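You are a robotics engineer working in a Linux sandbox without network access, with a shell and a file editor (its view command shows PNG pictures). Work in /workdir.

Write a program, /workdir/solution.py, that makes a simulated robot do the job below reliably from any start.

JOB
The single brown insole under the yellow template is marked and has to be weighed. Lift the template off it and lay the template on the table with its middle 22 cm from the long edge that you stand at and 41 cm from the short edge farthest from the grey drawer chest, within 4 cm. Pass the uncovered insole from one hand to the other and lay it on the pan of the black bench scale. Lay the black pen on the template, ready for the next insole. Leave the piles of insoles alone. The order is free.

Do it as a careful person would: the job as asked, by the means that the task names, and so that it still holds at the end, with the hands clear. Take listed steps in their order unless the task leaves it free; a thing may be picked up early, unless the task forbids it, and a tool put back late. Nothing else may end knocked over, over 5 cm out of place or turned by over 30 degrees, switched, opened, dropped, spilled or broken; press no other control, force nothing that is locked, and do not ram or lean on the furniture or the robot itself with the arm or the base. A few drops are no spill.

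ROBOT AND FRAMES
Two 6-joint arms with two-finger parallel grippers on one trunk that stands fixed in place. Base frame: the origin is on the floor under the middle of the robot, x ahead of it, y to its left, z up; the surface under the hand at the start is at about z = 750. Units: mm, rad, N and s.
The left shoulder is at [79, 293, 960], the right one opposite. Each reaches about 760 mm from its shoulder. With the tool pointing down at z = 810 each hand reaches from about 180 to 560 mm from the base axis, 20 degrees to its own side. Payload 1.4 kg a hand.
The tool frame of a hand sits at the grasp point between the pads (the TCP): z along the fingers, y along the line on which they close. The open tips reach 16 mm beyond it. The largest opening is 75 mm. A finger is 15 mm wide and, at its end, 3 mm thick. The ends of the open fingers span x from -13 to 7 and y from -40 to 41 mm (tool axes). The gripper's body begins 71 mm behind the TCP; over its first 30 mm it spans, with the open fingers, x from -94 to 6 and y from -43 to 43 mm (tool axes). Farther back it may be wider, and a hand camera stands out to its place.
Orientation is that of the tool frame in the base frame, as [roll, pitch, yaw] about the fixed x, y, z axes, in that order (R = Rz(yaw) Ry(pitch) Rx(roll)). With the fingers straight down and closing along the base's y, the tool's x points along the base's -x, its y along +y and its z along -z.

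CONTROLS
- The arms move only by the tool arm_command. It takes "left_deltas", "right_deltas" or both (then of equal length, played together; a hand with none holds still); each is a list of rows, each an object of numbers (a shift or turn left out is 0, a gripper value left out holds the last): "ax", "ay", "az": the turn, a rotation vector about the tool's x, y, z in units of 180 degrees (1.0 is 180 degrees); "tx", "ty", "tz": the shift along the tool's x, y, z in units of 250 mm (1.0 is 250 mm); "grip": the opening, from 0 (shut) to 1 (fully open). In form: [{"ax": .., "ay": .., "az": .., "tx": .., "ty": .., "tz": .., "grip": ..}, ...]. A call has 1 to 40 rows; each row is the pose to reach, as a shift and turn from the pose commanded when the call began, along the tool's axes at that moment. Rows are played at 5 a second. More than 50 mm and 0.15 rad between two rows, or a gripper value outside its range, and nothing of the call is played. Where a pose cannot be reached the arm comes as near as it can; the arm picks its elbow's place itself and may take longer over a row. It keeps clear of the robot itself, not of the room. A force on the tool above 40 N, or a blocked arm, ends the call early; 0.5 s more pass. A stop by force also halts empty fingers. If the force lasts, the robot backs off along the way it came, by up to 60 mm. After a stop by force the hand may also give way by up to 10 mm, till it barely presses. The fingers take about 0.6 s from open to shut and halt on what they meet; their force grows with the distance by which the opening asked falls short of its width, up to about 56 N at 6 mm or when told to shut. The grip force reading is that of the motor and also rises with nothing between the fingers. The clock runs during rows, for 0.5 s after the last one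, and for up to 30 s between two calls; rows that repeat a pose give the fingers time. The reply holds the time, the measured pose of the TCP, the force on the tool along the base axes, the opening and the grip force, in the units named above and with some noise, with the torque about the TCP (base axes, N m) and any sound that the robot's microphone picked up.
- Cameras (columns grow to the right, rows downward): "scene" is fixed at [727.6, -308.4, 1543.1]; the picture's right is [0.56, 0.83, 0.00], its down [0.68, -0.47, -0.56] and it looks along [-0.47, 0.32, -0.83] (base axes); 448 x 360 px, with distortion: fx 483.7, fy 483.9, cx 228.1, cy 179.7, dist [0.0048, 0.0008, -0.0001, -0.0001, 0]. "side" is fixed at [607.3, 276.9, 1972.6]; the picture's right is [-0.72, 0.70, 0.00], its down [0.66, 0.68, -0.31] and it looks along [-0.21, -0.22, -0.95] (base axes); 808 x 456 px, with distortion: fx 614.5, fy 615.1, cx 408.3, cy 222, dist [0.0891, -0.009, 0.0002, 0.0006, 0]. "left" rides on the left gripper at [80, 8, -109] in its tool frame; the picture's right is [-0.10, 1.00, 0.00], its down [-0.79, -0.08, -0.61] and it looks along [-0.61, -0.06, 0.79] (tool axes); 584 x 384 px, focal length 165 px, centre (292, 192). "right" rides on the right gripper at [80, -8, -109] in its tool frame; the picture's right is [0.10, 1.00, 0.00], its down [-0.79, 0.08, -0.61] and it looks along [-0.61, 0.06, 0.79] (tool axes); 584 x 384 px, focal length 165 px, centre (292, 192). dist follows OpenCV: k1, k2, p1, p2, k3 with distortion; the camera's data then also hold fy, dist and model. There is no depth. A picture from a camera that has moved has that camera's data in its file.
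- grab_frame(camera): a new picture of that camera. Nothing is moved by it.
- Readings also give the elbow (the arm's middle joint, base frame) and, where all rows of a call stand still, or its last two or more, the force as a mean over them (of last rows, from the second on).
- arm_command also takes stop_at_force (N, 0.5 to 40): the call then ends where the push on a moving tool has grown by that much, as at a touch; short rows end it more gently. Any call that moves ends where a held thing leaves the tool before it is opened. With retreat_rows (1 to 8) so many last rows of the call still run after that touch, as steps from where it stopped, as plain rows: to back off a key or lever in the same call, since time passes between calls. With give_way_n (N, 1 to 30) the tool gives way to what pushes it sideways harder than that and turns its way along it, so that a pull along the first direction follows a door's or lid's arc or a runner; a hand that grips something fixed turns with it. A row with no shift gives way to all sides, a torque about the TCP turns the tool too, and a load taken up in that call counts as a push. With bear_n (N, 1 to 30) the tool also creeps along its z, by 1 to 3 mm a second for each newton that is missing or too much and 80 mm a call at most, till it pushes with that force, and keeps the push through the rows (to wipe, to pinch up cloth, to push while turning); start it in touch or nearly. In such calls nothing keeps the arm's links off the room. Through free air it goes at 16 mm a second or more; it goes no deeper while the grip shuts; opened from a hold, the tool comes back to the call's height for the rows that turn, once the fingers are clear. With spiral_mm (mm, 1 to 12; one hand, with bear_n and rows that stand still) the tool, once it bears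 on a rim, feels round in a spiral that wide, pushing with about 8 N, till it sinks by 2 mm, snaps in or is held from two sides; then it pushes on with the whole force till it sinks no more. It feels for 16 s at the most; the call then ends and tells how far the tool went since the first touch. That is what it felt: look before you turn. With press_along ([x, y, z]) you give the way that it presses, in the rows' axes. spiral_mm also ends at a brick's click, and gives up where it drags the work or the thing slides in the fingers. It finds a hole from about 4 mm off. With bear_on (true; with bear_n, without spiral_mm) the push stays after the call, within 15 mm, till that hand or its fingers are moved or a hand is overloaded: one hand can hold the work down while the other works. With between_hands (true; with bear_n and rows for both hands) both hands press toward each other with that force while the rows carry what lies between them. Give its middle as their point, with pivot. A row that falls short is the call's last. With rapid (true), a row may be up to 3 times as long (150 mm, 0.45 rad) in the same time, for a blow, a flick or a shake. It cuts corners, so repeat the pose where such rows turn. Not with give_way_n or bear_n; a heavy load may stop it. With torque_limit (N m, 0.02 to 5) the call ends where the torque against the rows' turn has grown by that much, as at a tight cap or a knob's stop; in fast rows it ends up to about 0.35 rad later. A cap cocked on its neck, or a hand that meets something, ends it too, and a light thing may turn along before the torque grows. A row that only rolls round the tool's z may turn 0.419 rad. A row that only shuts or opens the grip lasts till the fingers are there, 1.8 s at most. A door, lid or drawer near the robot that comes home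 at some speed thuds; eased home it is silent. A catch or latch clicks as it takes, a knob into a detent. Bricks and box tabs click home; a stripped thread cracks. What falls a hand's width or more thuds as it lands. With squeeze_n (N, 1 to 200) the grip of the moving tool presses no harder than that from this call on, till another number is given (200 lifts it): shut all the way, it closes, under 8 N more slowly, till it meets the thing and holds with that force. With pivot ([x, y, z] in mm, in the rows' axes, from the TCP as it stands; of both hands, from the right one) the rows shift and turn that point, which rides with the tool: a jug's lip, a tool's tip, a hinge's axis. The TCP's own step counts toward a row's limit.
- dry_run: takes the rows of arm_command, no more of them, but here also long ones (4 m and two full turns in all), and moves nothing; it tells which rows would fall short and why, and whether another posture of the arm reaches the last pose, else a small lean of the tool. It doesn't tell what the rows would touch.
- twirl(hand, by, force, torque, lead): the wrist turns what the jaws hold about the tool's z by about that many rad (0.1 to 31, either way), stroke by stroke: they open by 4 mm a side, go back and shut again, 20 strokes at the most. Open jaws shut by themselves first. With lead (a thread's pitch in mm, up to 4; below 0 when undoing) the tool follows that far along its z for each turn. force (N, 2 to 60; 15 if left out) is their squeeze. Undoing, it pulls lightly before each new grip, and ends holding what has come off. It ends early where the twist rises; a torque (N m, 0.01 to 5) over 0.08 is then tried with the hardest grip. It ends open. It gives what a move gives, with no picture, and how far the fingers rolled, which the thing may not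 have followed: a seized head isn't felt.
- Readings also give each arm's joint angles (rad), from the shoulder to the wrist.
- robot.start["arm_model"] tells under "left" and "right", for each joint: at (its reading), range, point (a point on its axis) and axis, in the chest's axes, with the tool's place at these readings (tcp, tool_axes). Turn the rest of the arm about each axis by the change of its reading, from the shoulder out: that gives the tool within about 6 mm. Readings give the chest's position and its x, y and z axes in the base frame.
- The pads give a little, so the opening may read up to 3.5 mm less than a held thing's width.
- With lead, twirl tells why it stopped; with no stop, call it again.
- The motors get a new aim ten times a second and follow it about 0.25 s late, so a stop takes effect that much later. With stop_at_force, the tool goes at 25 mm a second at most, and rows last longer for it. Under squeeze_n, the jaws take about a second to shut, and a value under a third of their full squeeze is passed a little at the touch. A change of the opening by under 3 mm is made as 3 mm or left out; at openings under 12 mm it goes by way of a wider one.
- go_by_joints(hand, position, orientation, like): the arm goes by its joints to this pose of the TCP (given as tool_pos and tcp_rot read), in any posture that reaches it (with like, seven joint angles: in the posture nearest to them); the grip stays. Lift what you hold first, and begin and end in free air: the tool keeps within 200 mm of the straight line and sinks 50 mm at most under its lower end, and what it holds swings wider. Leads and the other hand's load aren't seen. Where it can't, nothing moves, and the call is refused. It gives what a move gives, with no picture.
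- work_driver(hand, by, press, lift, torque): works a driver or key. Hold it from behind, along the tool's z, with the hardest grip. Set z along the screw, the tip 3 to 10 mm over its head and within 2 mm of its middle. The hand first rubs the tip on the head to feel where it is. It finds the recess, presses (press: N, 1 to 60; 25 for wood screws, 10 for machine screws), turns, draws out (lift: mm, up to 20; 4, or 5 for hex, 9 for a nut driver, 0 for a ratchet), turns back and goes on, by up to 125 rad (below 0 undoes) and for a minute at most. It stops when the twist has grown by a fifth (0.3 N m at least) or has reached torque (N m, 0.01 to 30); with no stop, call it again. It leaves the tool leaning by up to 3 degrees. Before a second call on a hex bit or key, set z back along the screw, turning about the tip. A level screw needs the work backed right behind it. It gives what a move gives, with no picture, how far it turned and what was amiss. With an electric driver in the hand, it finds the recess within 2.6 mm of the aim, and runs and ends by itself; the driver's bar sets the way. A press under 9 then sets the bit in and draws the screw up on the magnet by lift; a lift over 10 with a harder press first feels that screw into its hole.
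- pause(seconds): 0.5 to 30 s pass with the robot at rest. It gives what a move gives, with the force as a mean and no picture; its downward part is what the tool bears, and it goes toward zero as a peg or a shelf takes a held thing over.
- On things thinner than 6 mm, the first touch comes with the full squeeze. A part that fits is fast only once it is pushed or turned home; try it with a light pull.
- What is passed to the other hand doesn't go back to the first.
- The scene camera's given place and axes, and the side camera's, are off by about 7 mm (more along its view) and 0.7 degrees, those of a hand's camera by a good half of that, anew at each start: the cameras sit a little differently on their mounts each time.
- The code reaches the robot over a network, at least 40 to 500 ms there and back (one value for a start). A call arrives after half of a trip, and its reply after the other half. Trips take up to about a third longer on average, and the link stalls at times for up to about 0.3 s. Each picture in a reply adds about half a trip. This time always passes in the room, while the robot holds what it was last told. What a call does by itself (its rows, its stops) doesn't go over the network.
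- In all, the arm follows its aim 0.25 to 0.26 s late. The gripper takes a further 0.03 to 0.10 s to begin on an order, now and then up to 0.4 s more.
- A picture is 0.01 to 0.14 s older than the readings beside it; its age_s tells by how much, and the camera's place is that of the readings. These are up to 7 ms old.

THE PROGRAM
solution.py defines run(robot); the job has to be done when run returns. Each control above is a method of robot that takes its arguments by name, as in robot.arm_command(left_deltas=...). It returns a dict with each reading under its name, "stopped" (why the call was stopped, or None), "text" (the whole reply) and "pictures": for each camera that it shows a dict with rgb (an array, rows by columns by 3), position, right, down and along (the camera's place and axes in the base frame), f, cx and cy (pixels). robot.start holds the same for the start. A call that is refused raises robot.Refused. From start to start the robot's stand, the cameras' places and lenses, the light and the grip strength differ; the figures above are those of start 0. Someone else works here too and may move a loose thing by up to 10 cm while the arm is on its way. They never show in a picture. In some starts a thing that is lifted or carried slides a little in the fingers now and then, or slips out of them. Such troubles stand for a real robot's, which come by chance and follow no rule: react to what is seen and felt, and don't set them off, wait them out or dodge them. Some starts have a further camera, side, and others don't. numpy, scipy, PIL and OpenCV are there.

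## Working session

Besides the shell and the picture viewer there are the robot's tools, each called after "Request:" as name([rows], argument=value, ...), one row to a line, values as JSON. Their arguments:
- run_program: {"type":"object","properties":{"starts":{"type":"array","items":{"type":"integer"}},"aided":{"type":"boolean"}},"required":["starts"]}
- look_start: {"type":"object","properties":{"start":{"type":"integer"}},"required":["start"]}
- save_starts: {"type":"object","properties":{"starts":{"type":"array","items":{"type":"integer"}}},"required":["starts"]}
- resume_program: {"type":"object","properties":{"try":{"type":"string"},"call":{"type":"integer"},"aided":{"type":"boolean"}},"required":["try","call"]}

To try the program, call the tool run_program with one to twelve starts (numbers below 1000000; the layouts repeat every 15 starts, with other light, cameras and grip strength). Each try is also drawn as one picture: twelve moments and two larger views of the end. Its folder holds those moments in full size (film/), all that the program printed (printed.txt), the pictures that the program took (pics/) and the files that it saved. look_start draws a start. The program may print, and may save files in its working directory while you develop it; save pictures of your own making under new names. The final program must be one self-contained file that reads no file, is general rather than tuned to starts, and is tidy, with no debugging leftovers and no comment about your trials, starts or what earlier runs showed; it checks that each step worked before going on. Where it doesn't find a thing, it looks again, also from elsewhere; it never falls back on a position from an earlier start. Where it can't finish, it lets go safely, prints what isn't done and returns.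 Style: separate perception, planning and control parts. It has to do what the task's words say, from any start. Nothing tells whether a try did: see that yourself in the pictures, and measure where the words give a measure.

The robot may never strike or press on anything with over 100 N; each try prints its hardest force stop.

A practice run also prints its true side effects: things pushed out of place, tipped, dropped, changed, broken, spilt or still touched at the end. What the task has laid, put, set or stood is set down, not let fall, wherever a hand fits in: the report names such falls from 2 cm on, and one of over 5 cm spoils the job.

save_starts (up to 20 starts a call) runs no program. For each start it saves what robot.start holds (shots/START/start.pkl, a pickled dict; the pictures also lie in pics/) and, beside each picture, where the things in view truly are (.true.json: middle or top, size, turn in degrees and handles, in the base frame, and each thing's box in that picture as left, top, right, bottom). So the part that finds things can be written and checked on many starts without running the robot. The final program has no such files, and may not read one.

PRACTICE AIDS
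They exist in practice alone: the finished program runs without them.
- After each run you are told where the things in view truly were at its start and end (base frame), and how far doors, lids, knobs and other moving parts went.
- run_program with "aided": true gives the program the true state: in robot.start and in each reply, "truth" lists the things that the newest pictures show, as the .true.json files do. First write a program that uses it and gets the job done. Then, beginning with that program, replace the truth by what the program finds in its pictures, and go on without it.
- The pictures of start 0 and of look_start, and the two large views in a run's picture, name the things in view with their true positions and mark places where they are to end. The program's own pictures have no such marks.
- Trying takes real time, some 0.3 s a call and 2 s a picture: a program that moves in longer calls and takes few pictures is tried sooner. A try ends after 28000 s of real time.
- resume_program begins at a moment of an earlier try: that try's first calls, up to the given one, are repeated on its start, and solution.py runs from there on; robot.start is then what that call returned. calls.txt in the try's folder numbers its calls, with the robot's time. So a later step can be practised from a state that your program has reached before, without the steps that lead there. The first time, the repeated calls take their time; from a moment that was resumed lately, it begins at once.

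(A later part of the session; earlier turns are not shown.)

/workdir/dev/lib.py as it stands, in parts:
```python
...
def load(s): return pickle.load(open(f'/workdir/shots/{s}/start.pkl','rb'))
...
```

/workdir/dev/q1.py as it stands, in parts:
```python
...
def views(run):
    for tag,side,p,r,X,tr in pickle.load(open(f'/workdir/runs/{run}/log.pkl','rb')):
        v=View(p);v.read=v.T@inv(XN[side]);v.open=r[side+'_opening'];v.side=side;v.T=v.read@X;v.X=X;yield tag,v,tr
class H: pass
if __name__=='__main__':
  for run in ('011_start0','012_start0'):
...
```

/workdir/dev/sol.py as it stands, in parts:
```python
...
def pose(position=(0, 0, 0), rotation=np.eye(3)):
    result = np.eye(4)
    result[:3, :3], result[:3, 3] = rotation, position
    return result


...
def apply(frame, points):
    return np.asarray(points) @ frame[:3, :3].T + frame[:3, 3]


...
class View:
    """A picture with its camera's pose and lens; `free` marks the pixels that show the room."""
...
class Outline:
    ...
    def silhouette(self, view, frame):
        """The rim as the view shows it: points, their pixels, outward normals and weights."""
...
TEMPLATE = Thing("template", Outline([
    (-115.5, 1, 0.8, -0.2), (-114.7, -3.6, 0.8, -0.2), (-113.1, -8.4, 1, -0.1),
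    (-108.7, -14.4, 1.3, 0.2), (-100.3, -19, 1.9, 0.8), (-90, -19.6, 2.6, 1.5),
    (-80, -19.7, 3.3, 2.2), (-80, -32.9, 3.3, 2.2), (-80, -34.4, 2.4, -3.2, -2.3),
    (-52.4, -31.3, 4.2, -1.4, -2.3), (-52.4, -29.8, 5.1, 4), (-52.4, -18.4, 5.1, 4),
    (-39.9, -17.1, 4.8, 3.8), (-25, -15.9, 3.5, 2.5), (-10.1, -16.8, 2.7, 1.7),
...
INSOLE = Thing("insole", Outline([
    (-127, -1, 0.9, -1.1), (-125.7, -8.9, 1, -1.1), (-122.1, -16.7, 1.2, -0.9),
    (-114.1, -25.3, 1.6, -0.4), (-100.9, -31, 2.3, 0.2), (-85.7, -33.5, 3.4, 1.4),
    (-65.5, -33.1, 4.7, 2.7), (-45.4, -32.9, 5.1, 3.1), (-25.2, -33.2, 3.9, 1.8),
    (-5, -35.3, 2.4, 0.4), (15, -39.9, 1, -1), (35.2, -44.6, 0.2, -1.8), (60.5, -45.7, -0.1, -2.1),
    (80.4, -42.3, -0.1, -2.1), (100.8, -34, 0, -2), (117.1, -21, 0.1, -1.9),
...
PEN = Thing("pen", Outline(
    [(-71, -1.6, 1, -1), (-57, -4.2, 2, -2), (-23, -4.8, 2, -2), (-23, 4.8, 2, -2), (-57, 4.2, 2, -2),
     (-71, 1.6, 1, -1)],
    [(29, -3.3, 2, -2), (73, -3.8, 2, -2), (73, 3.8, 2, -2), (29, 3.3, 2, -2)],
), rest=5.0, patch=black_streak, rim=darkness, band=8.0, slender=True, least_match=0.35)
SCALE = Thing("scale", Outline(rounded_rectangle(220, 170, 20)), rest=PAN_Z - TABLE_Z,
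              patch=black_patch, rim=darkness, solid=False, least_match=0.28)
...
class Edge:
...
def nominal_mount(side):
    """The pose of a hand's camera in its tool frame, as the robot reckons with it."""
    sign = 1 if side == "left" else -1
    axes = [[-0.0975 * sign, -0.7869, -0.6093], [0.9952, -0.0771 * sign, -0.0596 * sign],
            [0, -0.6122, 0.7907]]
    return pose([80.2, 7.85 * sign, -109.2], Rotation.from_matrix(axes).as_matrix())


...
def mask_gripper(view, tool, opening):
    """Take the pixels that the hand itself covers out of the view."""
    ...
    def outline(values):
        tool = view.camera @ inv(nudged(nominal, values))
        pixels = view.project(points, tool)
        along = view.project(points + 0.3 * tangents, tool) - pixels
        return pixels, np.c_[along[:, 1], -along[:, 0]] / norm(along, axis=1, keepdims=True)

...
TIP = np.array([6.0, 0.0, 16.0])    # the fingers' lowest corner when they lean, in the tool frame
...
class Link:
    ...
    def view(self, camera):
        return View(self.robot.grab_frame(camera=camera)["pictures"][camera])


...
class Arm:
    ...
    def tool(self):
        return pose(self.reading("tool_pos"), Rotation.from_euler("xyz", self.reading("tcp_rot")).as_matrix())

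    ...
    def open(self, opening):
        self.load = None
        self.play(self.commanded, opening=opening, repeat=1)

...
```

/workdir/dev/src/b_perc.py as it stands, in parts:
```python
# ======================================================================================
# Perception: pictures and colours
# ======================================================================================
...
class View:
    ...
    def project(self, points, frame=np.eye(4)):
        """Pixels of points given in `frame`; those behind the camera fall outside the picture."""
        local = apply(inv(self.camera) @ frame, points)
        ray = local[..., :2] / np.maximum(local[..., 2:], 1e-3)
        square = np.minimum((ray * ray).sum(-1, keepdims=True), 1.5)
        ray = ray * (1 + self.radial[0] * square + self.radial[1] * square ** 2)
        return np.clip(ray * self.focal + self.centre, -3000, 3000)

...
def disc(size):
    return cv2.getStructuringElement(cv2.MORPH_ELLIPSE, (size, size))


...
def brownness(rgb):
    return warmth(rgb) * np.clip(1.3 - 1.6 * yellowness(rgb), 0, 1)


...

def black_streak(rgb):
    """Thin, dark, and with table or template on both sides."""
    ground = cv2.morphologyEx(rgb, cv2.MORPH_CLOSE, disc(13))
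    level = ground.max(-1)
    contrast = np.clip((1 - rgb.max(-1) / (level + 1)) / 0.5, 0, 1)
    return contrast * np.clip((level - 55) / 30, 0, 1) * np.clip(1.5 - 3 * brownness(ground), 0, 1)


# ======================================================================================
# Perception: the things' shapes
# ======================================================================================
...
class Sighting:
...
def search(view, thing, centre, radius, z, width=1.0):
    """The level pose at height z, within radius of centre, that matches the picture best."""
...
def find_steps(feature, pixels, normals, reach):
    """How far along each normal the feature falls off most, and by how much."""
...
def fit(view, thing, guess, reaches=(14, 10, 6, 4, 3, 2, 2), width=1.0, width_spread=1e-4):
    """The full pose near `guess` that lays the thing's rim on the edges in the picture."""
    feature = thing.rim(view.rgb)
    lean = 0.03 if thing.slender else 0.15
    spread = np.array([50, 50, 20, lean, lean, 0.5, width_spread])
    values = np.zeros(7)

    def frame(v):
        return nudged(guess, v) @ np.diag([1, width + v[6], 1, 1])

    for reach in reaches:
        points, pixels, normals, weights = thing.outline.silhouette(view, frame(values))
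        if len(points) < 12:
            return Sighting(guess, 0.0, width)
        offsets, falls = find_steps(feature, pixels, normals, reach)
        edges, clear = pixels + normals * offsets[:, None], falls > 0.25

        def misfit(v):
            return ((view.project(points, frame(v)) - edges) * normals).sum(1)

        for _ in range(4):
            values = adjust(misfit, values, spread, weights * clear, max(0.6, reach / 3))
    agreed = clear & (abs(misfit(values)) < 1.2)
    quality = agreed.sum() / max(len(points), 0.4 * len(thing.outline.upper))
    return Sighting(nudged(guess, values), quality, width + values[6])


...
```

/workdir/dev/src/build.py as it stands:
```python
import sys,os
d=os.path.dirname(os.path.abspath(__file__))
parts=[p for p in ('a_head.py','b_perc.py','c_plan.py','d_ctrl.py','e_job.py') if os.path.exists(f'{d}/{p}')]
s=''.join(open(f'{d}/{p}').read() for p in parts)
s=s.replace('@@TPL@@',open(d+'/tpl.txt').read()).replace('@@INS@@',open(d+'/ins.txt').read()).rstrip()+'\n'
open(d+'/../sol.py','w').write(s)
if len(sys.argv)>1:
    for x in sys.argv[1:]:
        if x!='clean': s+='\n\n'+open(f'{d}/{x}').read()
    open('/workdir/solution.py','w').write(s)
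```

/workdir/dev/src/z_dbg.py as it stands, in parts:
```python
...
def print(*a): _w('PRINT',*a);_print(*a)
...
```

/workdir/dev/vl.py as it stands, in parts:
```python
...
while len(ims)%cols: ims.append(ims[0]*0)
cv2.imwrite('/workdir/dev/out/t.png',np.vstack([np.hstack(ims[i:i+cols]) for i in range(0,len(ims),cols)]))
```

```bash
cd /workdir; grep -v '  mv\|  fit.*insole\|== ' runs/013_start0/trace.txt | sed -n 79,95p | cut -c1-120; grep  '  fit [0-9]* insole' runs/013_start0/trace.txt | awk '{printf "%s:%s ",$3,$5}'; cat > dev/vp.py <<'E'
import sys,pickle,cv2,numpy as np
sys.path.insert(0,'/workdir/dev')
from sol import *
def getview(P,i):
    cam,p,r,mounts,tr=P[i];v=View(p);v.n=i;v.cam=cam;v.r=r;v.truth=tr
    if cam in('left','right'):
        v.tool=v.camera@inv(nominal_mount(cam));v.camera=v.tool@P[min(i+1,len(P)-1)][3][cam=='right'];mask_gripper(v,v.tool,r[cam+'_opening'])
    return v
def runlog(run):
    import glob
    return pickle.load(open(glob.glob(f'/workdir/runs/{run}*/log.pkl')[0],'rb'))
TH=dict(template=TEMPLATE,insole=INSOLE,pen=PEN,scale=SCALE)
if __name__=='__main__':
    # vp.py run cols scale x0 y0 x1 y1 idx...
    L,P=runlog(sys.argv[1]);cols,sc=int(sys.argv[2]),float(sys.argv[3]);x0,y0,x1,y1=map(int,sys.argv[4:8]);ims=[]
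    for i in map(int,sys.argv[8:]):
        v=getview(P,i);im=cv2.resize(P[i][1]['rgb'][:,:,::-1],None,fx=sc,fy=sc,interpolation=cv2.INTER_CUBIC)
        for l in L:
            if l[1]==i:
                v.camera=l[3];pts,px,_,_=TH[l[2]].outline.silhouette(v,l[5]@np.diag([1,l[7],1,1]))
                for u in px: cv2.circle(im,tuple(np.round(((u+.5)*sc-.5)*16).astype(int)),12,(0,255,0) if l[6]>.6 else (0,0,255),-1,cv2.LINE_AA,4)
        out=np.zeros((int((y1-y0)*sc),int((x1-x0)*sc),3),np.uint8);c=im[int(y0*sc):,int(x0*sc):][:out.shape[0],:out.shape[1]];out[:c.shape[0],:c.shape[1]]=c
        cv2.putText(out,f'{i} {v.cam}',(4,14),0,.5,(0,255,255));ims.append(out)
    while len(ims)%cols: ims.append(ims[0]*0)
    cv2.imwrite('/workdir/dev/out/t.png',np.vstack([np.hstack(ims[i:i+cols]) for i in range(0,len(ims),cols)]))
E
python3 dev/vp.py 013 4 1.2 110 0 470 280 2 19 20 23 25 28 35 36
```

```text
 172.9   fit 35 template 0.89 w1.00 [471.3 -51.9 757.9] [ -1.3  -4.7 -46. ]
 178.9 touch True [481.1 -61.8 764.8]
 185.8   search 36 template 0.66 [473.3 -59.9 758. ] -45
 185.8   fit 36 template 0.97 w1.00 [469.8 -56.5 757. ] [ -1.3  -4.9 -45.9]
 185.8   search 36 pen 0.33 [ 401.4 -130.7  764.9] 144
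 185.8 PRINT Setback in laying the pen on the template: the pen is not where it was.
 189.6   search 37 pen 0.71 [486. -58. 755.] -45
 189.6   search 38 pen 0.47 [ 272. -148.  755.] -129
 189.6 plan left 0 0 30 [477.4 -63.  764. ] [  0.    0.  -45.9]
 193.7   mount 0.74 [-1.1 -0.5  0.8]
 193.7   search 39 pen 0.39 [ 396. -144.  755.] 135
 193.7   fit 39 pen 0.40 w1.00 [ 426.  -155.4  735.2] [ -0.1  -0.3 159.9]
 193.7 PRINT Setback in laying the pen on the template: the pen is not where it was.
 197.3   search 40 pen 0.70 [486. -58. 755.] -45
 197.3   search 41 pen 0.47 [ 272. -148.  755.] -129
 197.3 plan left 0 0 30 [477.4 -63.  764. ] [  0.    0.  -45.9]
 201.4   mount 0.71 [-1.2 -0.5  1. ]
2:0.81 13:1.00 14:1.00 15:1.00 16:1.00 17:1.00 18:0.98 19:0.82 20:0.72 21:0.64 22:0.67 23:0.64 24:0.65 25:0.60 26:0.71 27:0.72 28:0.81 
```

View /workdir/dev/out/t.png

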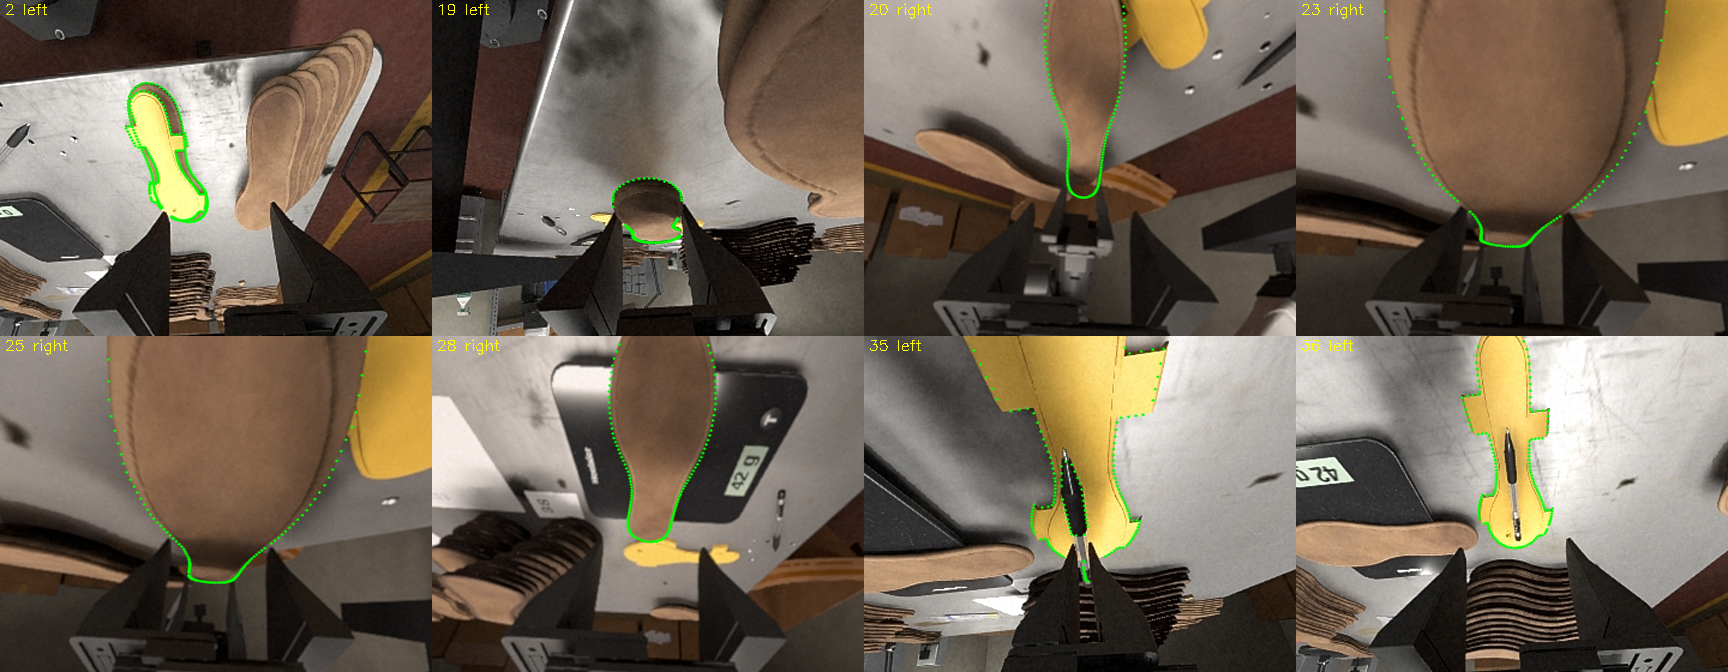

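```bash
cd /workdir/dev; python3 - <<'E'
s=open('src/b_perc.py').read()
old=s[s.index('def black_streak('):s.index('# ======================================================================================\n# Perception: the things')]
new='''def black_streak(rgb):
    """Thin, dark, and with table or template on both sides."""
    shade = rgb.max(-1)
    level = cv2.morphologyEx(shade, cv2.MORPH_CLOSE, disc(13))
    ground = cv2.medianBlur(np.clip(rgb, 0, 255).astype(np.uint8), 15).astype(np.float32)
    contrast = np.clip((1 - shade / (level + 1)) / 0.5, 0, 1)
    return contrast * np.clip((ground.max(-1) - 55) / 30, 0, 1) * np.clip(1.5 - 3 * brownness(ground), 0, 1)


'''
s=s.replace(old,new)
s=s.replace('''        offsets, falls = find_steps(feature, pixels, normals, reach)
        edges, clear = pixels + normals * offsets[:, None], falls > 0.25

        def misfit(v):
            return ((view.project(points, frame(v)) - edges) * normals).sum(1)
''','''        grain = np.maximum(0.7 * view.focal[0] / norm(apply(frame(values), points) - view.camera[:3, 3], axis=1), 1)
        offsets, falls = find_steps(feature, pixels, normals * grain[:, None], reach)
        edges, clear = pixels + normals * (grain * offsets)[:, None], falls > 0.25

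        def misfit(v):
            return ((view.project(points, frame(v)) - edges) * normals).sum(1) / grain
''')
s=s.replace('''    quality = agreed.sum() / max(len(points), 0.4 * len(thing.outline.upper))''','''    quality = weights @ agreed / max(weights.sum(), 0.2 * len(thing.outline.upper))''')
open('src/b_perc.py','w').write(s)
E
python3 src/build.py; cat > t2.py <<'E'
from vp import *
import sol
np.set_printoptions(precision=1,suppress=True,linewidth=200)
d=lambda M:'%s %s'%(M[:3,3],np.degrees(Rotation.from_matrix(M[:3,:3]).as_euler('xyz')))
L,P=runlog('013')
for l in L:
    if l[1] in (19,20,21,22,23,24,25,26,27,28):
        v=getview(P,l[1]);v.camera=l[3]
        for ws in (1e-4,.03):
            r=fit(v,TH[l[2]],l[4],width=l[7],width_spread=ws);print(l[1],'old %.2f new %.2f w %.2f'%(l[6],r.quality,r.width),apply(inv(r.pose)@v.tool,TIP),np.degrees(Rotation.from_matrix(r.pose[:3,:3]).as_euler('xyz')),end=' | ')
        print()
for i in (29,36,39,37,38):
    v=getview(P,i);r=search(v,PEN,np.array([400,-40.]),200,760);f=fit(v,PEN,r.pose);print(i,'%.2f'%r.quality,d(r.pose),'%.2f'%f.quality,d(f.pose))
E
python3 t2.py
```

```text
19 old 0.82 new 0.88 w 0.71 [-79.2  -0.4  -2.1] [ -0.4  -3.2 -92.1] | 19 old 0.82 new 0.89 w 0.72 [-81.1  -0.2  -1.2] [ -0.4  -3.4 -92.1] | 
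20 old 0.72 new 0.80 w 0.77 [ 24.5  -5.8 128.3] [  0.9  14.3 -88.2] | 20 old 0.72 new 0.81 w 0.78 [ 24.5  -2.8 132.2] [  2.2  15.  -88.3] | 
21 old 0.64 new 0.76 w 0.77 [30.  -6.4 33.7] [ -0.4   3.4 -89.7] | 21 old 0.64 new 0.82 w 0.73 [26.9 -7.2 31.3] [ -0.9   2.  -89.9] | 
22 old 0.67 new 0.80 w 0.77 [ 1.4 -1.9 14.4] [ -0.2   4.1 -88.8] | 22 old 0.67 new 0.80 w 0.79 [ 2.8 -1.3 15.9] [  0.7   4.7 -88.8] | 
23 old 0.64 new 0.77 w 0.77 [ -6.8  -6.9 -12.2] [ -1.8   2.5 -89.7] | 23 old 0.64 new 0.77 w 0.75 [ -7.6  -6.4 -12.7] [ -1.6   2.1 -89.3] | 
24 old 0.65 new 0.78 w 0.77 [-7.  -2.3 -8.2] [  0.5   2.6 -88.6] | 24 old 0.65 new 0.79 w 0.76 [-7.4 -2.4 -8.6] [  0.3   2.4 -88.6] | 
25 old 0.60 new 0.78 w 0.77 [-5.7 -4.1 -8.8] [  0.2   2.5 -88.5] | 25 old 0.60 new 0.76 w 0.75 [-6.6 -4.1 -9.5] [ -0.    2.1 -88.5] | 
26 old 0.71 new 0.87 w 0.78 [-6.   0.3 -5.4] [  1.7   3.8 -89.5] | 26 old 0.71 new 0.89 w 0.77 [-6.3  0.2 -5.6] [  1.4   3.6 -89.5] | 
27 old 0.72 new 0.85 w 0.75 [-5.8 -0.  -5.8] [  -1.2    0.3 -134.9] | 27 old 0.72 new 0.90 w 0.71 [-7.5 -0.9 -7.3] [  -2.4   -0.4 -134.9] | 
28 old 0.81 new 0.80 w 1.00 [ 36.   -8.9 110.3] [  -4.6   -5.4 -135.8] | 28 old 0.81 new 0.77 w 0.99 [ 36.   -7.9 108.9] [  -4.2   -5.7 -135.7] | 
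29 0.58 [296. -40. 760.] [ 0.  0. 72.] 0.79 [302.8 -23.  778.7] [-0.4 -0.6 70.7]
36 0.64 [494. -82. 760.] [  0.   0. 135.] 0.84 [480.9 -66.9 779.7] [ -0.7  -0.6 134.4]
39 0.60 [492. -82. 760.] [  0.   0. 135.] 0.89 [478.5 -65.1 784.9] [ -0.4  -1.2 134. ]
37 0.67 [488. -58. 760.] [  0.   0. -45.] 0.96 [485.9 -58.  754.9] [  0.   -0.  -44.7]
38 0.73 [486. -48. 760.] [  0.   0. -45.] 0.88 [489.9 -51.9 778.3] [ -0.7  -0.2 -45.4]
```

```bash
cd /workdir; wc -l dev/src/*; cat dev/src/build.py; cat dev/src/a_head.py dev/src/b_perc.py
```

```text
   80 dev/src/a_head.py
  427 dev/src/b_perc.py
   10 dev/src/build.py
  173 dev/src/c_plan.py
  174 dev/src/d_ctrl.py
  323 dev/src/e_job.py
   10 dev/src/ins.txt
   18 dev/src/tpl.txt
   44 dev/src/z_dbg.py
 1259 total
import sys,os
d=os.path.dirname(os.path.abspath(__file__))
parts=[p for p in ('a_head.py','b_perc.py','c_plan.py','d_ctrl.py','e_job.py') if os.path.exists(f'{d}/{p}')]
s=''.join(open(f'{d}/{p}').read() for p in parts)
s=s.replace('@@TPL@@',open(d+'/tpl.txt').read()).replace('@@INS@@',open(d+'/ins.txt').read()).rstrip()+'\n'
open(d+'/../sol.py','w').write(s)
if len(sys.argv)>1:
    for x in sys.argv[1:]:
        if x!='clean': s+='\n\n'+open(f'{d}/{x}').read()
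    open('/workdir/solution.py','w').write(s)
"""Uncover the marked insole, pass it from hand to hand onto the scale, and lay the pen on the template.

Lengths are in mm. A pose is a 4 x 4 matrix, in the base frame unless said otherwise. Headings,
yaws and tilts are in degrees, rotation vectors in rad.
"""
from dataclasses import dataclass, replace
from itertools import chain, product
from typing import Callable

import cv2
import numpy as np
from numpy.linalg import inv, norm
from scipy.spatial.transform import Rotation

TABLE_Z = 750.0
FROM_LONG_EDGE = 220.0      # where the template's middle belongs
FROM_SHORT_EDGE = 410.0
PAN_Z = TABLE_Z + 18.0
PAN_OFFSET = 18.0           # from the scale's middle to the pan's, away from the display


class Setback(Exception):
    """A step did not work; it may be tried again."""


# ======================================================================================
# Geometry
# ======================================================================================

def rot(vector):
    return cv2.Rodrigues(np.asarray(vector, float))[0]


def rotvec(matrix):
    return Rotation.from_matrix(matrix).as_rotvec()


def pose(position=(0, 0, 0), rotation=np.eye(3)):
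    result = np.eye(4)
    result[:3, :3], result[:3, 3] = rotation, position
    return result


def flat_pose(xy, z, yaw):
    return pose([xy[0], xy[1], z], rot([0, 0, np.radians(yaw)]))


def raised(frame, height):
    return pose([0, 0, height]) @ frame


def apply(frame, points):
    return np.asarray(points) @ frame[:3, :3].T + frame[:3, 3]


def direction(yaw):
    return np.array([np.cos(np.radians(yaw)), np.sin(np.radians(yaw))])


def bearing(vector):
    return np.degrees(np.arctan2(vector[1], vector[0]))


def yaw_of(frame):
    return bearing(frame[:2, 0])


def levelled(frame):
    return flat_pose(frame[:2, 3], frame[2, 3], yaw_of(frame))


def angle_between(one, other):
    return np.degrees(norm(rotvec(one[:3, :3] @ other[:3, :3].T)))


def apart(one, other):
    """Horizontal distance between two poses."""
    return norm(one[:2, 3] - other[:2, 3])


# ======================================================================================
# Perception: pictures and colours
# ======================================================================================

def sample(image, pixels):
    pixels = pixels.astype(np.float32)
    return cv2.remap(image, pixels[..., 0], pixels[..., 1], cv2.INTER_LINEAR,
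                     borderMode=cv2.BORDER_REPLICATE)


def white_balanced(rgb):
    """The picture without its colour cast, taking the steel table for grey."""
    rgb = rgb.astype(np.float32)
    high, low = rgb.max(-1), rgb.min(-1)
    grey = (low > 80) & (high < 250) & (high - low < 0.17 * high)
    if grey.sum() < 500:
        return rgb
    cast = np.median(rgb[grey] / rgb[grey].mean(-1, keepdims=True), axis=0)
    return np.where(low[..., None] > 250, rgb, rgb / cast).astype(np.float32)


class View:
    """A picture with its camera's pose and lens; `free` marks the pixels that show the room."""

    def __init__(self, picture):
        self.rgb = white_balanced(picture["rgb"])
        axes = np.array([picture["right"], picture["down"], picture["along"]]).T
        self.camera = pose(picture["position"], Rotation.from_matrix(axes).as_matrix())
        self.focal = np.array([picture["f"], picture.get("fy", picture["f"])])
        self.centre = np.array([picture["cx"], picture["cy"]]) - 0.5
        self.radial = picture.get("dist", (0.0, 0.0))[:2]
        self.free = np.zeros(self.rgb.shape[:2], np.float32)
        self.free[3:-3, 3:-3] = 1

    def project(self, points, frame=np.eye(4)):
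        """Pixels of points given in `frame`; those behind the camera fall outside the picture."""
        local = apply(inv(self.camera) @ frame, points)
        ray = local[..., :2] / np.maximum(local[..., 2:], 1e-3)
        square = np.minimum((ray * ray).sum(-1, keepdims=True), 1.5)
        ray = ray * (1 + self.radial[0] * square + self.radial[1] * square ** 2)
        return np.clip(ray * self.focal + self.centre, -3000, 3000)

    def from_above(self, centre, half, z, step):
        """A square of the plane at height z as seen from above (columns along x, rows along y):
        its colours, which of them are in view, and the points they belong to."""
        offsets = step * np.arange(-int(half / step), int(half / step) + 1)
        xy = np.stack(np.meshgrid(centre[0] + offsets, centre[1] + offsets), -1)
        pixels = self.project(np.dstack([xy, np.full(xy.shape[:2], z)]))
        return sample(self.rgb, pixels), sample(self.free, pixels) > 0.5, xy


def disc(size):
    return cv2.getStructuringElement(cv2.MORPH_ELLIPSE, (size, size))


def yellowness(rgb):
    r, g, b = np.moveaxis(rgb, -1, 0)
    return np.clip(((g - b) - 0.75 * (r - g)) / (r + g + b + 150) / 0.12, 0, 1.2)


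def warmth(rgb):
    return np.clip((rgb[..., 0] - rgb[..., 2]) / (rgb[..., 0] + rgb[..., 2] + 60) / 0.2, 0, 1.2)


def redness(rgb):
    """High on the floor and on cardboard, low on all that lies on the table."""
    red, green = np.moveaxis(cv2.blur(rgb, (3, 3)), -1, 0)[:2]
    return np.clip(((red - green) / (red + green + 10) - 0.135) / 0.05, 0, 1)


def brownness(rgb):
    return warmth(rgb) * np.clip(1.3 - 1.6 * yellowness(rgb), 0, 1)


def brown_patch(rgb):
    return np.minimum(1.6 * brownness(rgb), 1) * (1 - redness(rgb))


def darkness(rgb):
    return -np.log(rgb.max(-1) + 20)


def black_patch(rgb):
    """Colourless and much darker than the table near by."""
    shade = rgb.max(-1)
    near = cv2.blur(cv2.dilate(cv2.medianBlur(shade, 5), disc(15)), (9, 9))
    return np.clip((0.85 - shade / np.maximum(near, 90)) / 0.4, 0, 1) * (1 - np.minimum(2 * warmth(rgb), 1))


def black_streak(rgb):
    """Thin, dark, and with table or template on both sides."""
    shade = rgb.max(-1)
    level = cv2.morphologyEx(shade, cv2.MORPH_CLOSE, disc(13))
    ground = cv2.medianBlur(np.clip(rgb, 0, 255).astype(np.uint8), 15).astype(np.float32)
    contrast = np.clip((1 - shade / (level + 1)) / 0.5, 0, 1)
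    return contrast * np.clip((ground.max(-1) - 55) / 30, 0, 1) * np.clip(1.5 - 3 * brownness(ground), 0, 1)


# ======================================================================================
# Perception: the things' shapes
# ======================================================================================

class Outline:
    """A flat thing, as counter-clockwise rings of corners in its own frame. A corner is
    (x, y, top z, bottom z), with a fifth number where its bottom stands out in y."""

    SPACING = 4.0

    def __init__(self, *rings):
        rings = [np.array([(*corner, 0)[:5] for corner in ring], float) for ring in rings]
        self.tops = [ring[:, :3] for ring in rings]
        self.bottoms = [np.c_[ring[:, 0], ring[:, 1] + ring[:, 4], ring[:, 3]] for ring in rings]
        self.radius = max(norm(top[:, :2], axis=1).max() for top in self.tops)
        samples = []
        for top, bottom in zip(self.tops, self.bottoms):
            for this in range(len(top)):
                side = top[this] - top[this - 1]
                count = round(norm(side[:2]) / self.SPACING)
                for back in (np.arange(count) + 0.5) / max(count, 1):
                    samples.append((top[this] - back * side,
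                                    bottom[this] - back * (bottom[this] - bottom[this - 1]),
                                    side / norm(side)))
        self.upper, self.lower, self.tangent = np.moveaxis(np.array(samples), 1, 0)

    def silhouette(self, view, frame):
        """The rim as the view shows it: points, their pixels, outward normals and weights."""
        eye = apply(inv(frame), view.camera[:3, 3])
        flank_seen = (np.cross(self.tangent, self.upper - self.lower) * (eye - self.upper)).sum(1) > 0
        points = np.where(flank_seen[:, None], self.lower, self.upper)
        pixels = view.project(points, frame)
        along = view.project(points + self.tangent, frame) - pixels
        length = norm(along, axis=1) + 1e-9
        normals = np.c_[-along[:, 1], along[:, 0]] / length[:, None]
        body = np.zeros(view.free.shape, np.uint8)
        for top, bottom in zip(self.tops, self.bottoms):
            a, b = (np.round(16 * view.project(ring, frame)).astype(np.int32) for ring in (top, bottom))
            cv2.fillPoly(body, [a], 255, shift=4)
            for flank in np.stack([a, np.roll(a, -1, 0), np.roll(b, -1, 0), b], 1):
                cv2.fillConvexPoly(body, flank, 255, shift=4)
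        seen = (sample(view.free, pixels[None])[0] > 0.5) & (sample(body, (pixels + 2 * normals)[None])[0] < 128)
        return points[seen], pixels[seen], normals[seen], np.minimum(length[seen] * self.SPACING / 3, 1)

    def kernel(self, yaw, step, band, solid, width):
        """A filter that weighs the inside (all of it if solid, else a band) against a band outside."""
        half = int((self.radius + band) / step) + 2
        mask = np.zeros((2 * half + 1, 2 * half + 1), np.uint8)
        for top in self.tops:
            corners = apply(flat_pose((0, 0), 0, yaw), top * [1, width, 1])[:, :2] / step + half
            cv2.fillPoly(mask, [np.round(16 * corners).astype(np.int32)], 1, shift=4)
        brush = disc(2 * round(band / step) + 1)
        inside = mask if solid else mask - cv2.erode(mask, brush)
        outside = cv2.dilate(mask, brush) - mask
        return (inside / inside.sum() - outside / outside.sum()).astype(np.float32)


def rounded_rectangle(length, width, radius):
    return [(*(np.sign(direction(45 + quarter)) * [length / 2 - radius, width / 2 - radius]
               + radius * direction(quarter + part)), 0, 0)
            for quarter in (0, 90, 180, 270) for part in (0, 30, 60, 90)]


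@dataclass(frozen=True, eq=False)
class Thing:
    name: str
    outline: Outline
    rest: float                 # height of its origin over what it lies on
    patch: Callable             # 1 on the thing and 0 round it, in a view from above
    rim: Callable               # falls off at its rim, in any picture
    band: float = 10.0
    solid: bool = True
    slender: bool = False       # too thin for a picture to tell how it leans
    least_match: float = 0.45


# The template and the insole have their x from heel to toe, the pen from tip to button.
TEMPLATE = Thing("template", Outline([
@@TPL@@
]), rest=8.0, patch=lambda rgb: np.minimum(1.5 * yellowness(rgb), 1), rim=yellowness)

INSOLE = Thing("insole", Outline([
@@INS@@
]), rest=6.0, patch=brown_patch, rim=brownness)

UNCOVERED = replace(INSOLE, rim=warmth)     # the insole's rim while the template lies on it
INSOLE_UNDER_TEMPLATE = pose([6, 7, -4])

PEN = Thing("pen", Outline(
    [(-71, -1.6, 1, -1), (-57, -4.2, 2, -2), (-23, -4.8, 2, -2), (-23, 4.8, 2, -2), (-57, 4.2, 2, -2),
     (-71, 1.6, 1, -1)],
    [(29, -3.3, 2, -2), (73, -3.8, 2, -2), (73, 3.8, 2, -2), (29, 3.3, 2, -2)],
), rest=5.0, patch=black_streak, rim=darkness, band=8.0, slender=True, least_match=0.35)

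SCALE = Thing("scale", Outline(rounded_rectangle(220, 170, 20)), rest=PAN_Z - TABLE_Z,
              patch=black_patch, rim=darkness, solid=False, least_match=0.28)
DISPLAY = [(x, y, 0) for x in range(-90, -64, 4) for y in range(-26, 27, 4)]    # on the scale


# ======================================================================================
# Perception: finding and fitting
# ======================================================================================

@dataclass
class Sighting:
    pose: np.ndarray
    quality: float              # 0 to 1
    width: float = 1.0          # under 1 where a grip squashes the thing


def search(view, thing, centre, radius, z, width=1.0):
    """The level pose at height z, within radius of centre, that matches the picture best."""
    step = 2.0
    colours, seen, xy = view.from_above(centre, radius + thing.outline.radius + 2 * thing.band, z, step)
    evidence = ((thing.patch(colours) - 0.5 * (not thing.slender)) * seen).astype(np.float32)
    best = Sighting(flat_pose(centre, z, 0), 0.0, width)
    allowed = (norm(xy - centre, axis=2) <= radius).astype(np.uint8)
    for yaw in range(0, 180, 3):
        kernel = thing.outline.kernel(yaw, step, thing.band, thing.solid, width)
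        inner = (slice(len(kernel) // 2, -(len(kernel) // 2)),) * 2
        for turn, turned in ((0, kernel), (180, kernel[::-1, ::-1].copy())):
            match = cv2.matchTemplate(evidence, turned, cv2.TM_CCORR)
            _, score, _, (column, row) = cv2.minMaxLoc(match, allowed[inner])
            if score > best.quality:
                best = Sighting(flat_pose(xy[inner][row, column], z, yaw + turn), score, width)
    return best


def find_steps(feature, pixels, normals, reach):
    """How far along each normal the feature falls off most, and by how much."""
    offsets = np.arange(-reach - 2, reach + 2.01, 0.5)
    profiles = sample(feature, pixels[:, None] + offsets[None, :, None] * normals[:, None])
    step_filter = np.array([0.5, 1, 1, 0.6, 0, -0.6, -1, -1, -0.5]) / 3.1
    fall = np.lib.stride_tricks.sliding_window_view(profiles, 9, axis=1) @ step_filter
    offsets = offsets[4:-4]
    peak = np.clip(np.argmax(fall * (1 - 0.3 * (offsets / reach) ** 2), 1), 1, len(offsets) - 2)
    before, top, after = (fall[np.arange(len(fall)), peak + k] for k in (-1, 0, 1))
    between = np.clip(0.5 * (before - after) / np.minimum(before - 2 * top + after, -1e-6), -1, 1)
    return offsets[peak] + 0.5 * between, top


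def adjust(misfit, values, spread, weights, softness):
    """One robust least-squares step on `values`, which are expected within `spread` of zero."""
    now = misfit(values)
    slopes = np.array([(misfit(values + 1e-3 * nudge) - now) / 1e-3 for nudge in np.diag(spread)]).T
    weights = weights / (softness ** 2 + now ** 2)
    normal = slopes.T @ (slopes * weights[:, None]) + np.eye(len(values))
    return values - spread * np.linalg.solve(normal, slopes.T @ (weights * now) + values / spread)


def nudged(frame, values):
    return pose(frame[:3, 3] + values[:3], rot(values[3:6]) @ frame[:3, :3])


def fit(view, thing, guess, reaches=(14, 10, 6, 4, 3, 2, 2), width=1.0, width_spread=1e-4):
    """The full pose near `guess` that lays the thing's rim on the edges in the picture."""
    feature = thing.rim(view.rgb)
    lean = 0.03 if thing.slender else 0.15
    spread = np.array([50, 50, 20, lean, lean, 0.5, width_spread])
    values = np.zeros(7)

    def frame(v):
        return nudged(guess, v) @ np.diag([1, width + v[6], 1, 1])

    for reach in reaches:
        points, pixels, normals, weights = thing.outline.silhouette(view, frame(values))
        if len(points) < 12:
            return Sighting(guess, 0.0, width)
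        grain = np.maximum(0.7 * view.focal[0] / norm(apply(frame(values), points) - view.camera[:3, 3], axis=1), 1)
        offsets, falls = find_steps(feature, pixels, normals * grain[:, None], reach)
        edges, clear = pixels + normals * (grain * offsets)[:, None], falls > 0.25

        def misfit(v):
            return ((view.project(points, frame(v)) - edges) * normals).sum(1) / grain

        for _ in range(4):
            values = adjust(misfit, values, spread, weights * clear, max(0.6, reach / 3))
    agreed = clear & (abs(misfit(values)) < 1.2)
    quality = weights @ agreed / max(weights.sum(), 0.2 * len(thing.outline.upper))
    return Sighting(nudged(guess, values), quality, width + values[6])


def level_by(view, sighting):
    """Turn a hand's view about its camera until the sighted thing lies level, and return the
    height at which that thing then lies."""
    eye = view.camera[:3, 3]
    turn = pose(eye) @ pose(rotation=rot(np.cross(sighting.pose[:3, 2], [0, 0, 1]))) @ pose(-eye)
    view.camera = turn @ view.camera
    return (turn @ sighting.pose)[2, 3]


def pan_of(view, scale):
    """The pan's pose, with its x pointing away from the scale's pale green display."""
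    def green(frame):
        return np.mean(sample(view.rgb, view.project(DISPLAY, frame)[None])[0] @ [-0.5, 1, -0.5])

    ends = (scale, scale @ flat_pose((0, 0), 0, 180))
    return max(ends, key=green) @ pose([PAN_OFFSET, 0, 0])


# ======================================================================================
# Perception: the table's edges
# ======================================================================================

@dataclass
class Edge:
    normal: np.ndarray          # points onto the table
    point: np.ndarray           # middle of the stretch that was seen
    length: float

    def depth(self, xy):
        """How far inside the edge a point lies."""
        return (np.asarray(xy) - self.point) @ self.normal


def table_rim(view, z=TABLE_Z):
    """Points where the steel top ends against the floor, with their inward directions."""
    colours, seen, xy = view.from_above((450, 100), 650, z, 2.0)
    smooth = cv2.blur(colours, (3, 3))
    outside = cv2.morphologyEx(((redness(colours) > 0.5) & seen).astype(np.uint8), cv2.MORPH_OPEN, disc(3))
    grey = (smooth.min(-1) > 60) & (warmth(smooth) < 0.35) & seen
    top = cv2.morphologyEx(grey.astype(np.uint8), cv2.MORPH_OPEN, disc(3))
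    rim = (top > cv2.erode(top, disc(3))) & (cv2.dilate(outside, disc(11)) > 0)
    slope = cv2.GaussianBlur(top.astype(np.float32), (0, 0), 3)
    inward = np.dstack(np.gradient(slope)[::-1])[rim]
    return xy[rim], inward / (norm(inward, axis=1, keepdims=True) + 1e-9)


def straight_edge(points, inward, yaws):
    """The longest straight stretch of rim whose inward direction has one of these yaws."""
    best = np.zeros((0, 2)), None
    for normal in map(direction, yaws):
        facing = points[inward @ normal > 0.9]
        if len(facing) > len(best[0]):
            depth = np.sort(facing @ normal)
            start = depth[np.argmax(np.searchsorted(depth, depth + 5) - np.arange(len(depth)))]
            on_line = facing[abs(facing @ normal - start - 2.5) <= 2.5]
            if len(on_line) > len(best[0]):
                best = on_line, normal
    on_line, rough = best
    if len(on_line) < 25:
        return None
    normal = np.linalg.svd(on_line - on_line.mean(0), full_matrices=False)[2][1]
    return Edge(normal * np.sign(normal @ rough), on_line.mean(0), 2.0 * len(on_line) / abs(rough).max())


def long_edge(rim):
    """The edge that the robot stands at."""
    edge = straight_edge(*rim, np.arange(-80, 81, 1.0))
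    return edge if edge and edge.length > 150 and -450 < edge.depth((0, 0)) < 0 else None


def short_edge(rim, front):
    """The edge at the robot's left; the drawer chest stands beyond the table's other end."""
    yaw = bearing(front.normal) - 90
    edge = straight_edge(*rim, yaw + np.arange(-6, 6.1, 1.0))
    return edge if edge and edge.length > 90 and edge.depth((0, 0)) > 0 else None


# ======================================================================================
# Perception: the hand cameras
# ======================================================================================

# A finger's outline as its camera sees it, in the tool frame, with y from the finger's pad.
FINGER = np.array([(-31.3, 0.6, -17.5), (-5.1, -0.2, 13.9), (6.4, 0.7, 15.4), (4.8, 2.8, 18.6),
                   (5.5, 7.7, -11.5), (6.6, 21.1, -46.3)])
FINGER_SAMPLES = (12, 3, 1, 6, 12)
FINGER_ROOT = np.array([(6, 35, -71), (-60, 0, -60)])
GRIPPER_BODY = np.array(list(product((-94, 6), (-52, 52), (-66, -130))), float)


def nominal_mount(side):
    """The pose of a hand's camera in its tool frame, as the robot reckons with it."""
    sign = 1 if side == "left" else -1
    axes = [[-0.0975 * sign, -0.7869, -0.6093], [0.9952, -0.0771 * sign, -0.0596 * sign],
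            [0, -0.6122, 0.7907]]
    return pose([80.2, 7.85 * sign, -109.2], Rotation.from_matrix(axes).as_matrix())


def both_fingers(corners, opening):
    return [(corners + [0, opening / 2, 0]) * [1, sign, 1] for sign in (1, -1)]


def mask_gripper(view, tool, opening):
    """Take the pixels that the hand itself covers out of the view."""
    parts = both_fingers(np.vstack([FINGER, FINGER_ROOT]), opening) + [GRIPPER_BODY]
    covered = np.zeros(view.free.shape, np.uint8)
    for part in parts:
        pixels = np.round(view.project(part, tool)).astype(np.int32)
        cv2.fillPoly(covered, [cv2.convexHull(pixels) if part is GRIPPER_BODY else pixels], 1)
    view.free[cv2.dilate(covered, disc(5)) > 0] = 0


def fit_mount(view, nominal, opening):
    """Where the camera really sits on the hand, from the fingers' outline in its picture."""
    points, tangents = [], []
    for sign, corners in zip((1, -1), both_fingers(FINGER, opening)):
        for a, b, count in zip(corners, corners[1:], FINGER_SAMPLES):
            points += [a + (b - a) * (k + 0.5) / count for k in range(count)]
            tangents += [sign * (b - a) / norm(b - a)] * count
    points, tangents = np.array(points), np.array(tangents)

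    def outline(values):
        tool = view.camera @ inv(nudged(nominal, values))
        pixels = view.project(points, tool)
        along = view.project(points + 0.3 * tangents, tool) - pixels
        return pixels, np.c_[along[:, 1], -along[:, 0]] / norm(along, axis=1, keepdims=True)

    feature = darkness(view.rgb)
    smooth = cv2.GaussianBlur(feature, (0, 0), 1)
    shifts = np.array(list(product(range(-14, 15), repeat=2)), float)[:, None]
    mm_per_pixel = norm(nominal[:3, 3]) / view.focal[0]
    trials = []
    for forward in range(-15, 16, 3):
        pixels, normals = outline(np.r_[nominal[:3, 2] * forward, 0, 0, 0])
        falls = sample(smooth, pixels - 1.5 * normals + shifts) - sample(smooth, pixels + 1.5 * normals + shifts)
        scores = np.clip(falls, -0.1, 0.3).mean(1)
        trials.append((scores.max(), *(-mm_per_pixel * shifts[scores.argmax(), 0]), forward))
    values = np.r_[nominal[:3, :3] @ max(trials)[1:], 0, 0, 0]
    spread = np.array([5, 5, 5, 0.003, 0.003, 0.003])
    for reach in (4, 3, 2, 2):
        pixels, normals = outline(values)
        offsets, falls = find_steps(feature, pixels, normals, reach)
        edges = pixels + normals * offsets[:, None]
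        values = adjust(lambda v: ((outline(v)[0] - edges) * normals).sum(1), values, spread,
                        2.5 * (falls > 0.15), 0.7)
    return Sighting(nudged(nominal, values), np.mean((abs(offsets) < 0.8) & (falls > 0.15)))
```

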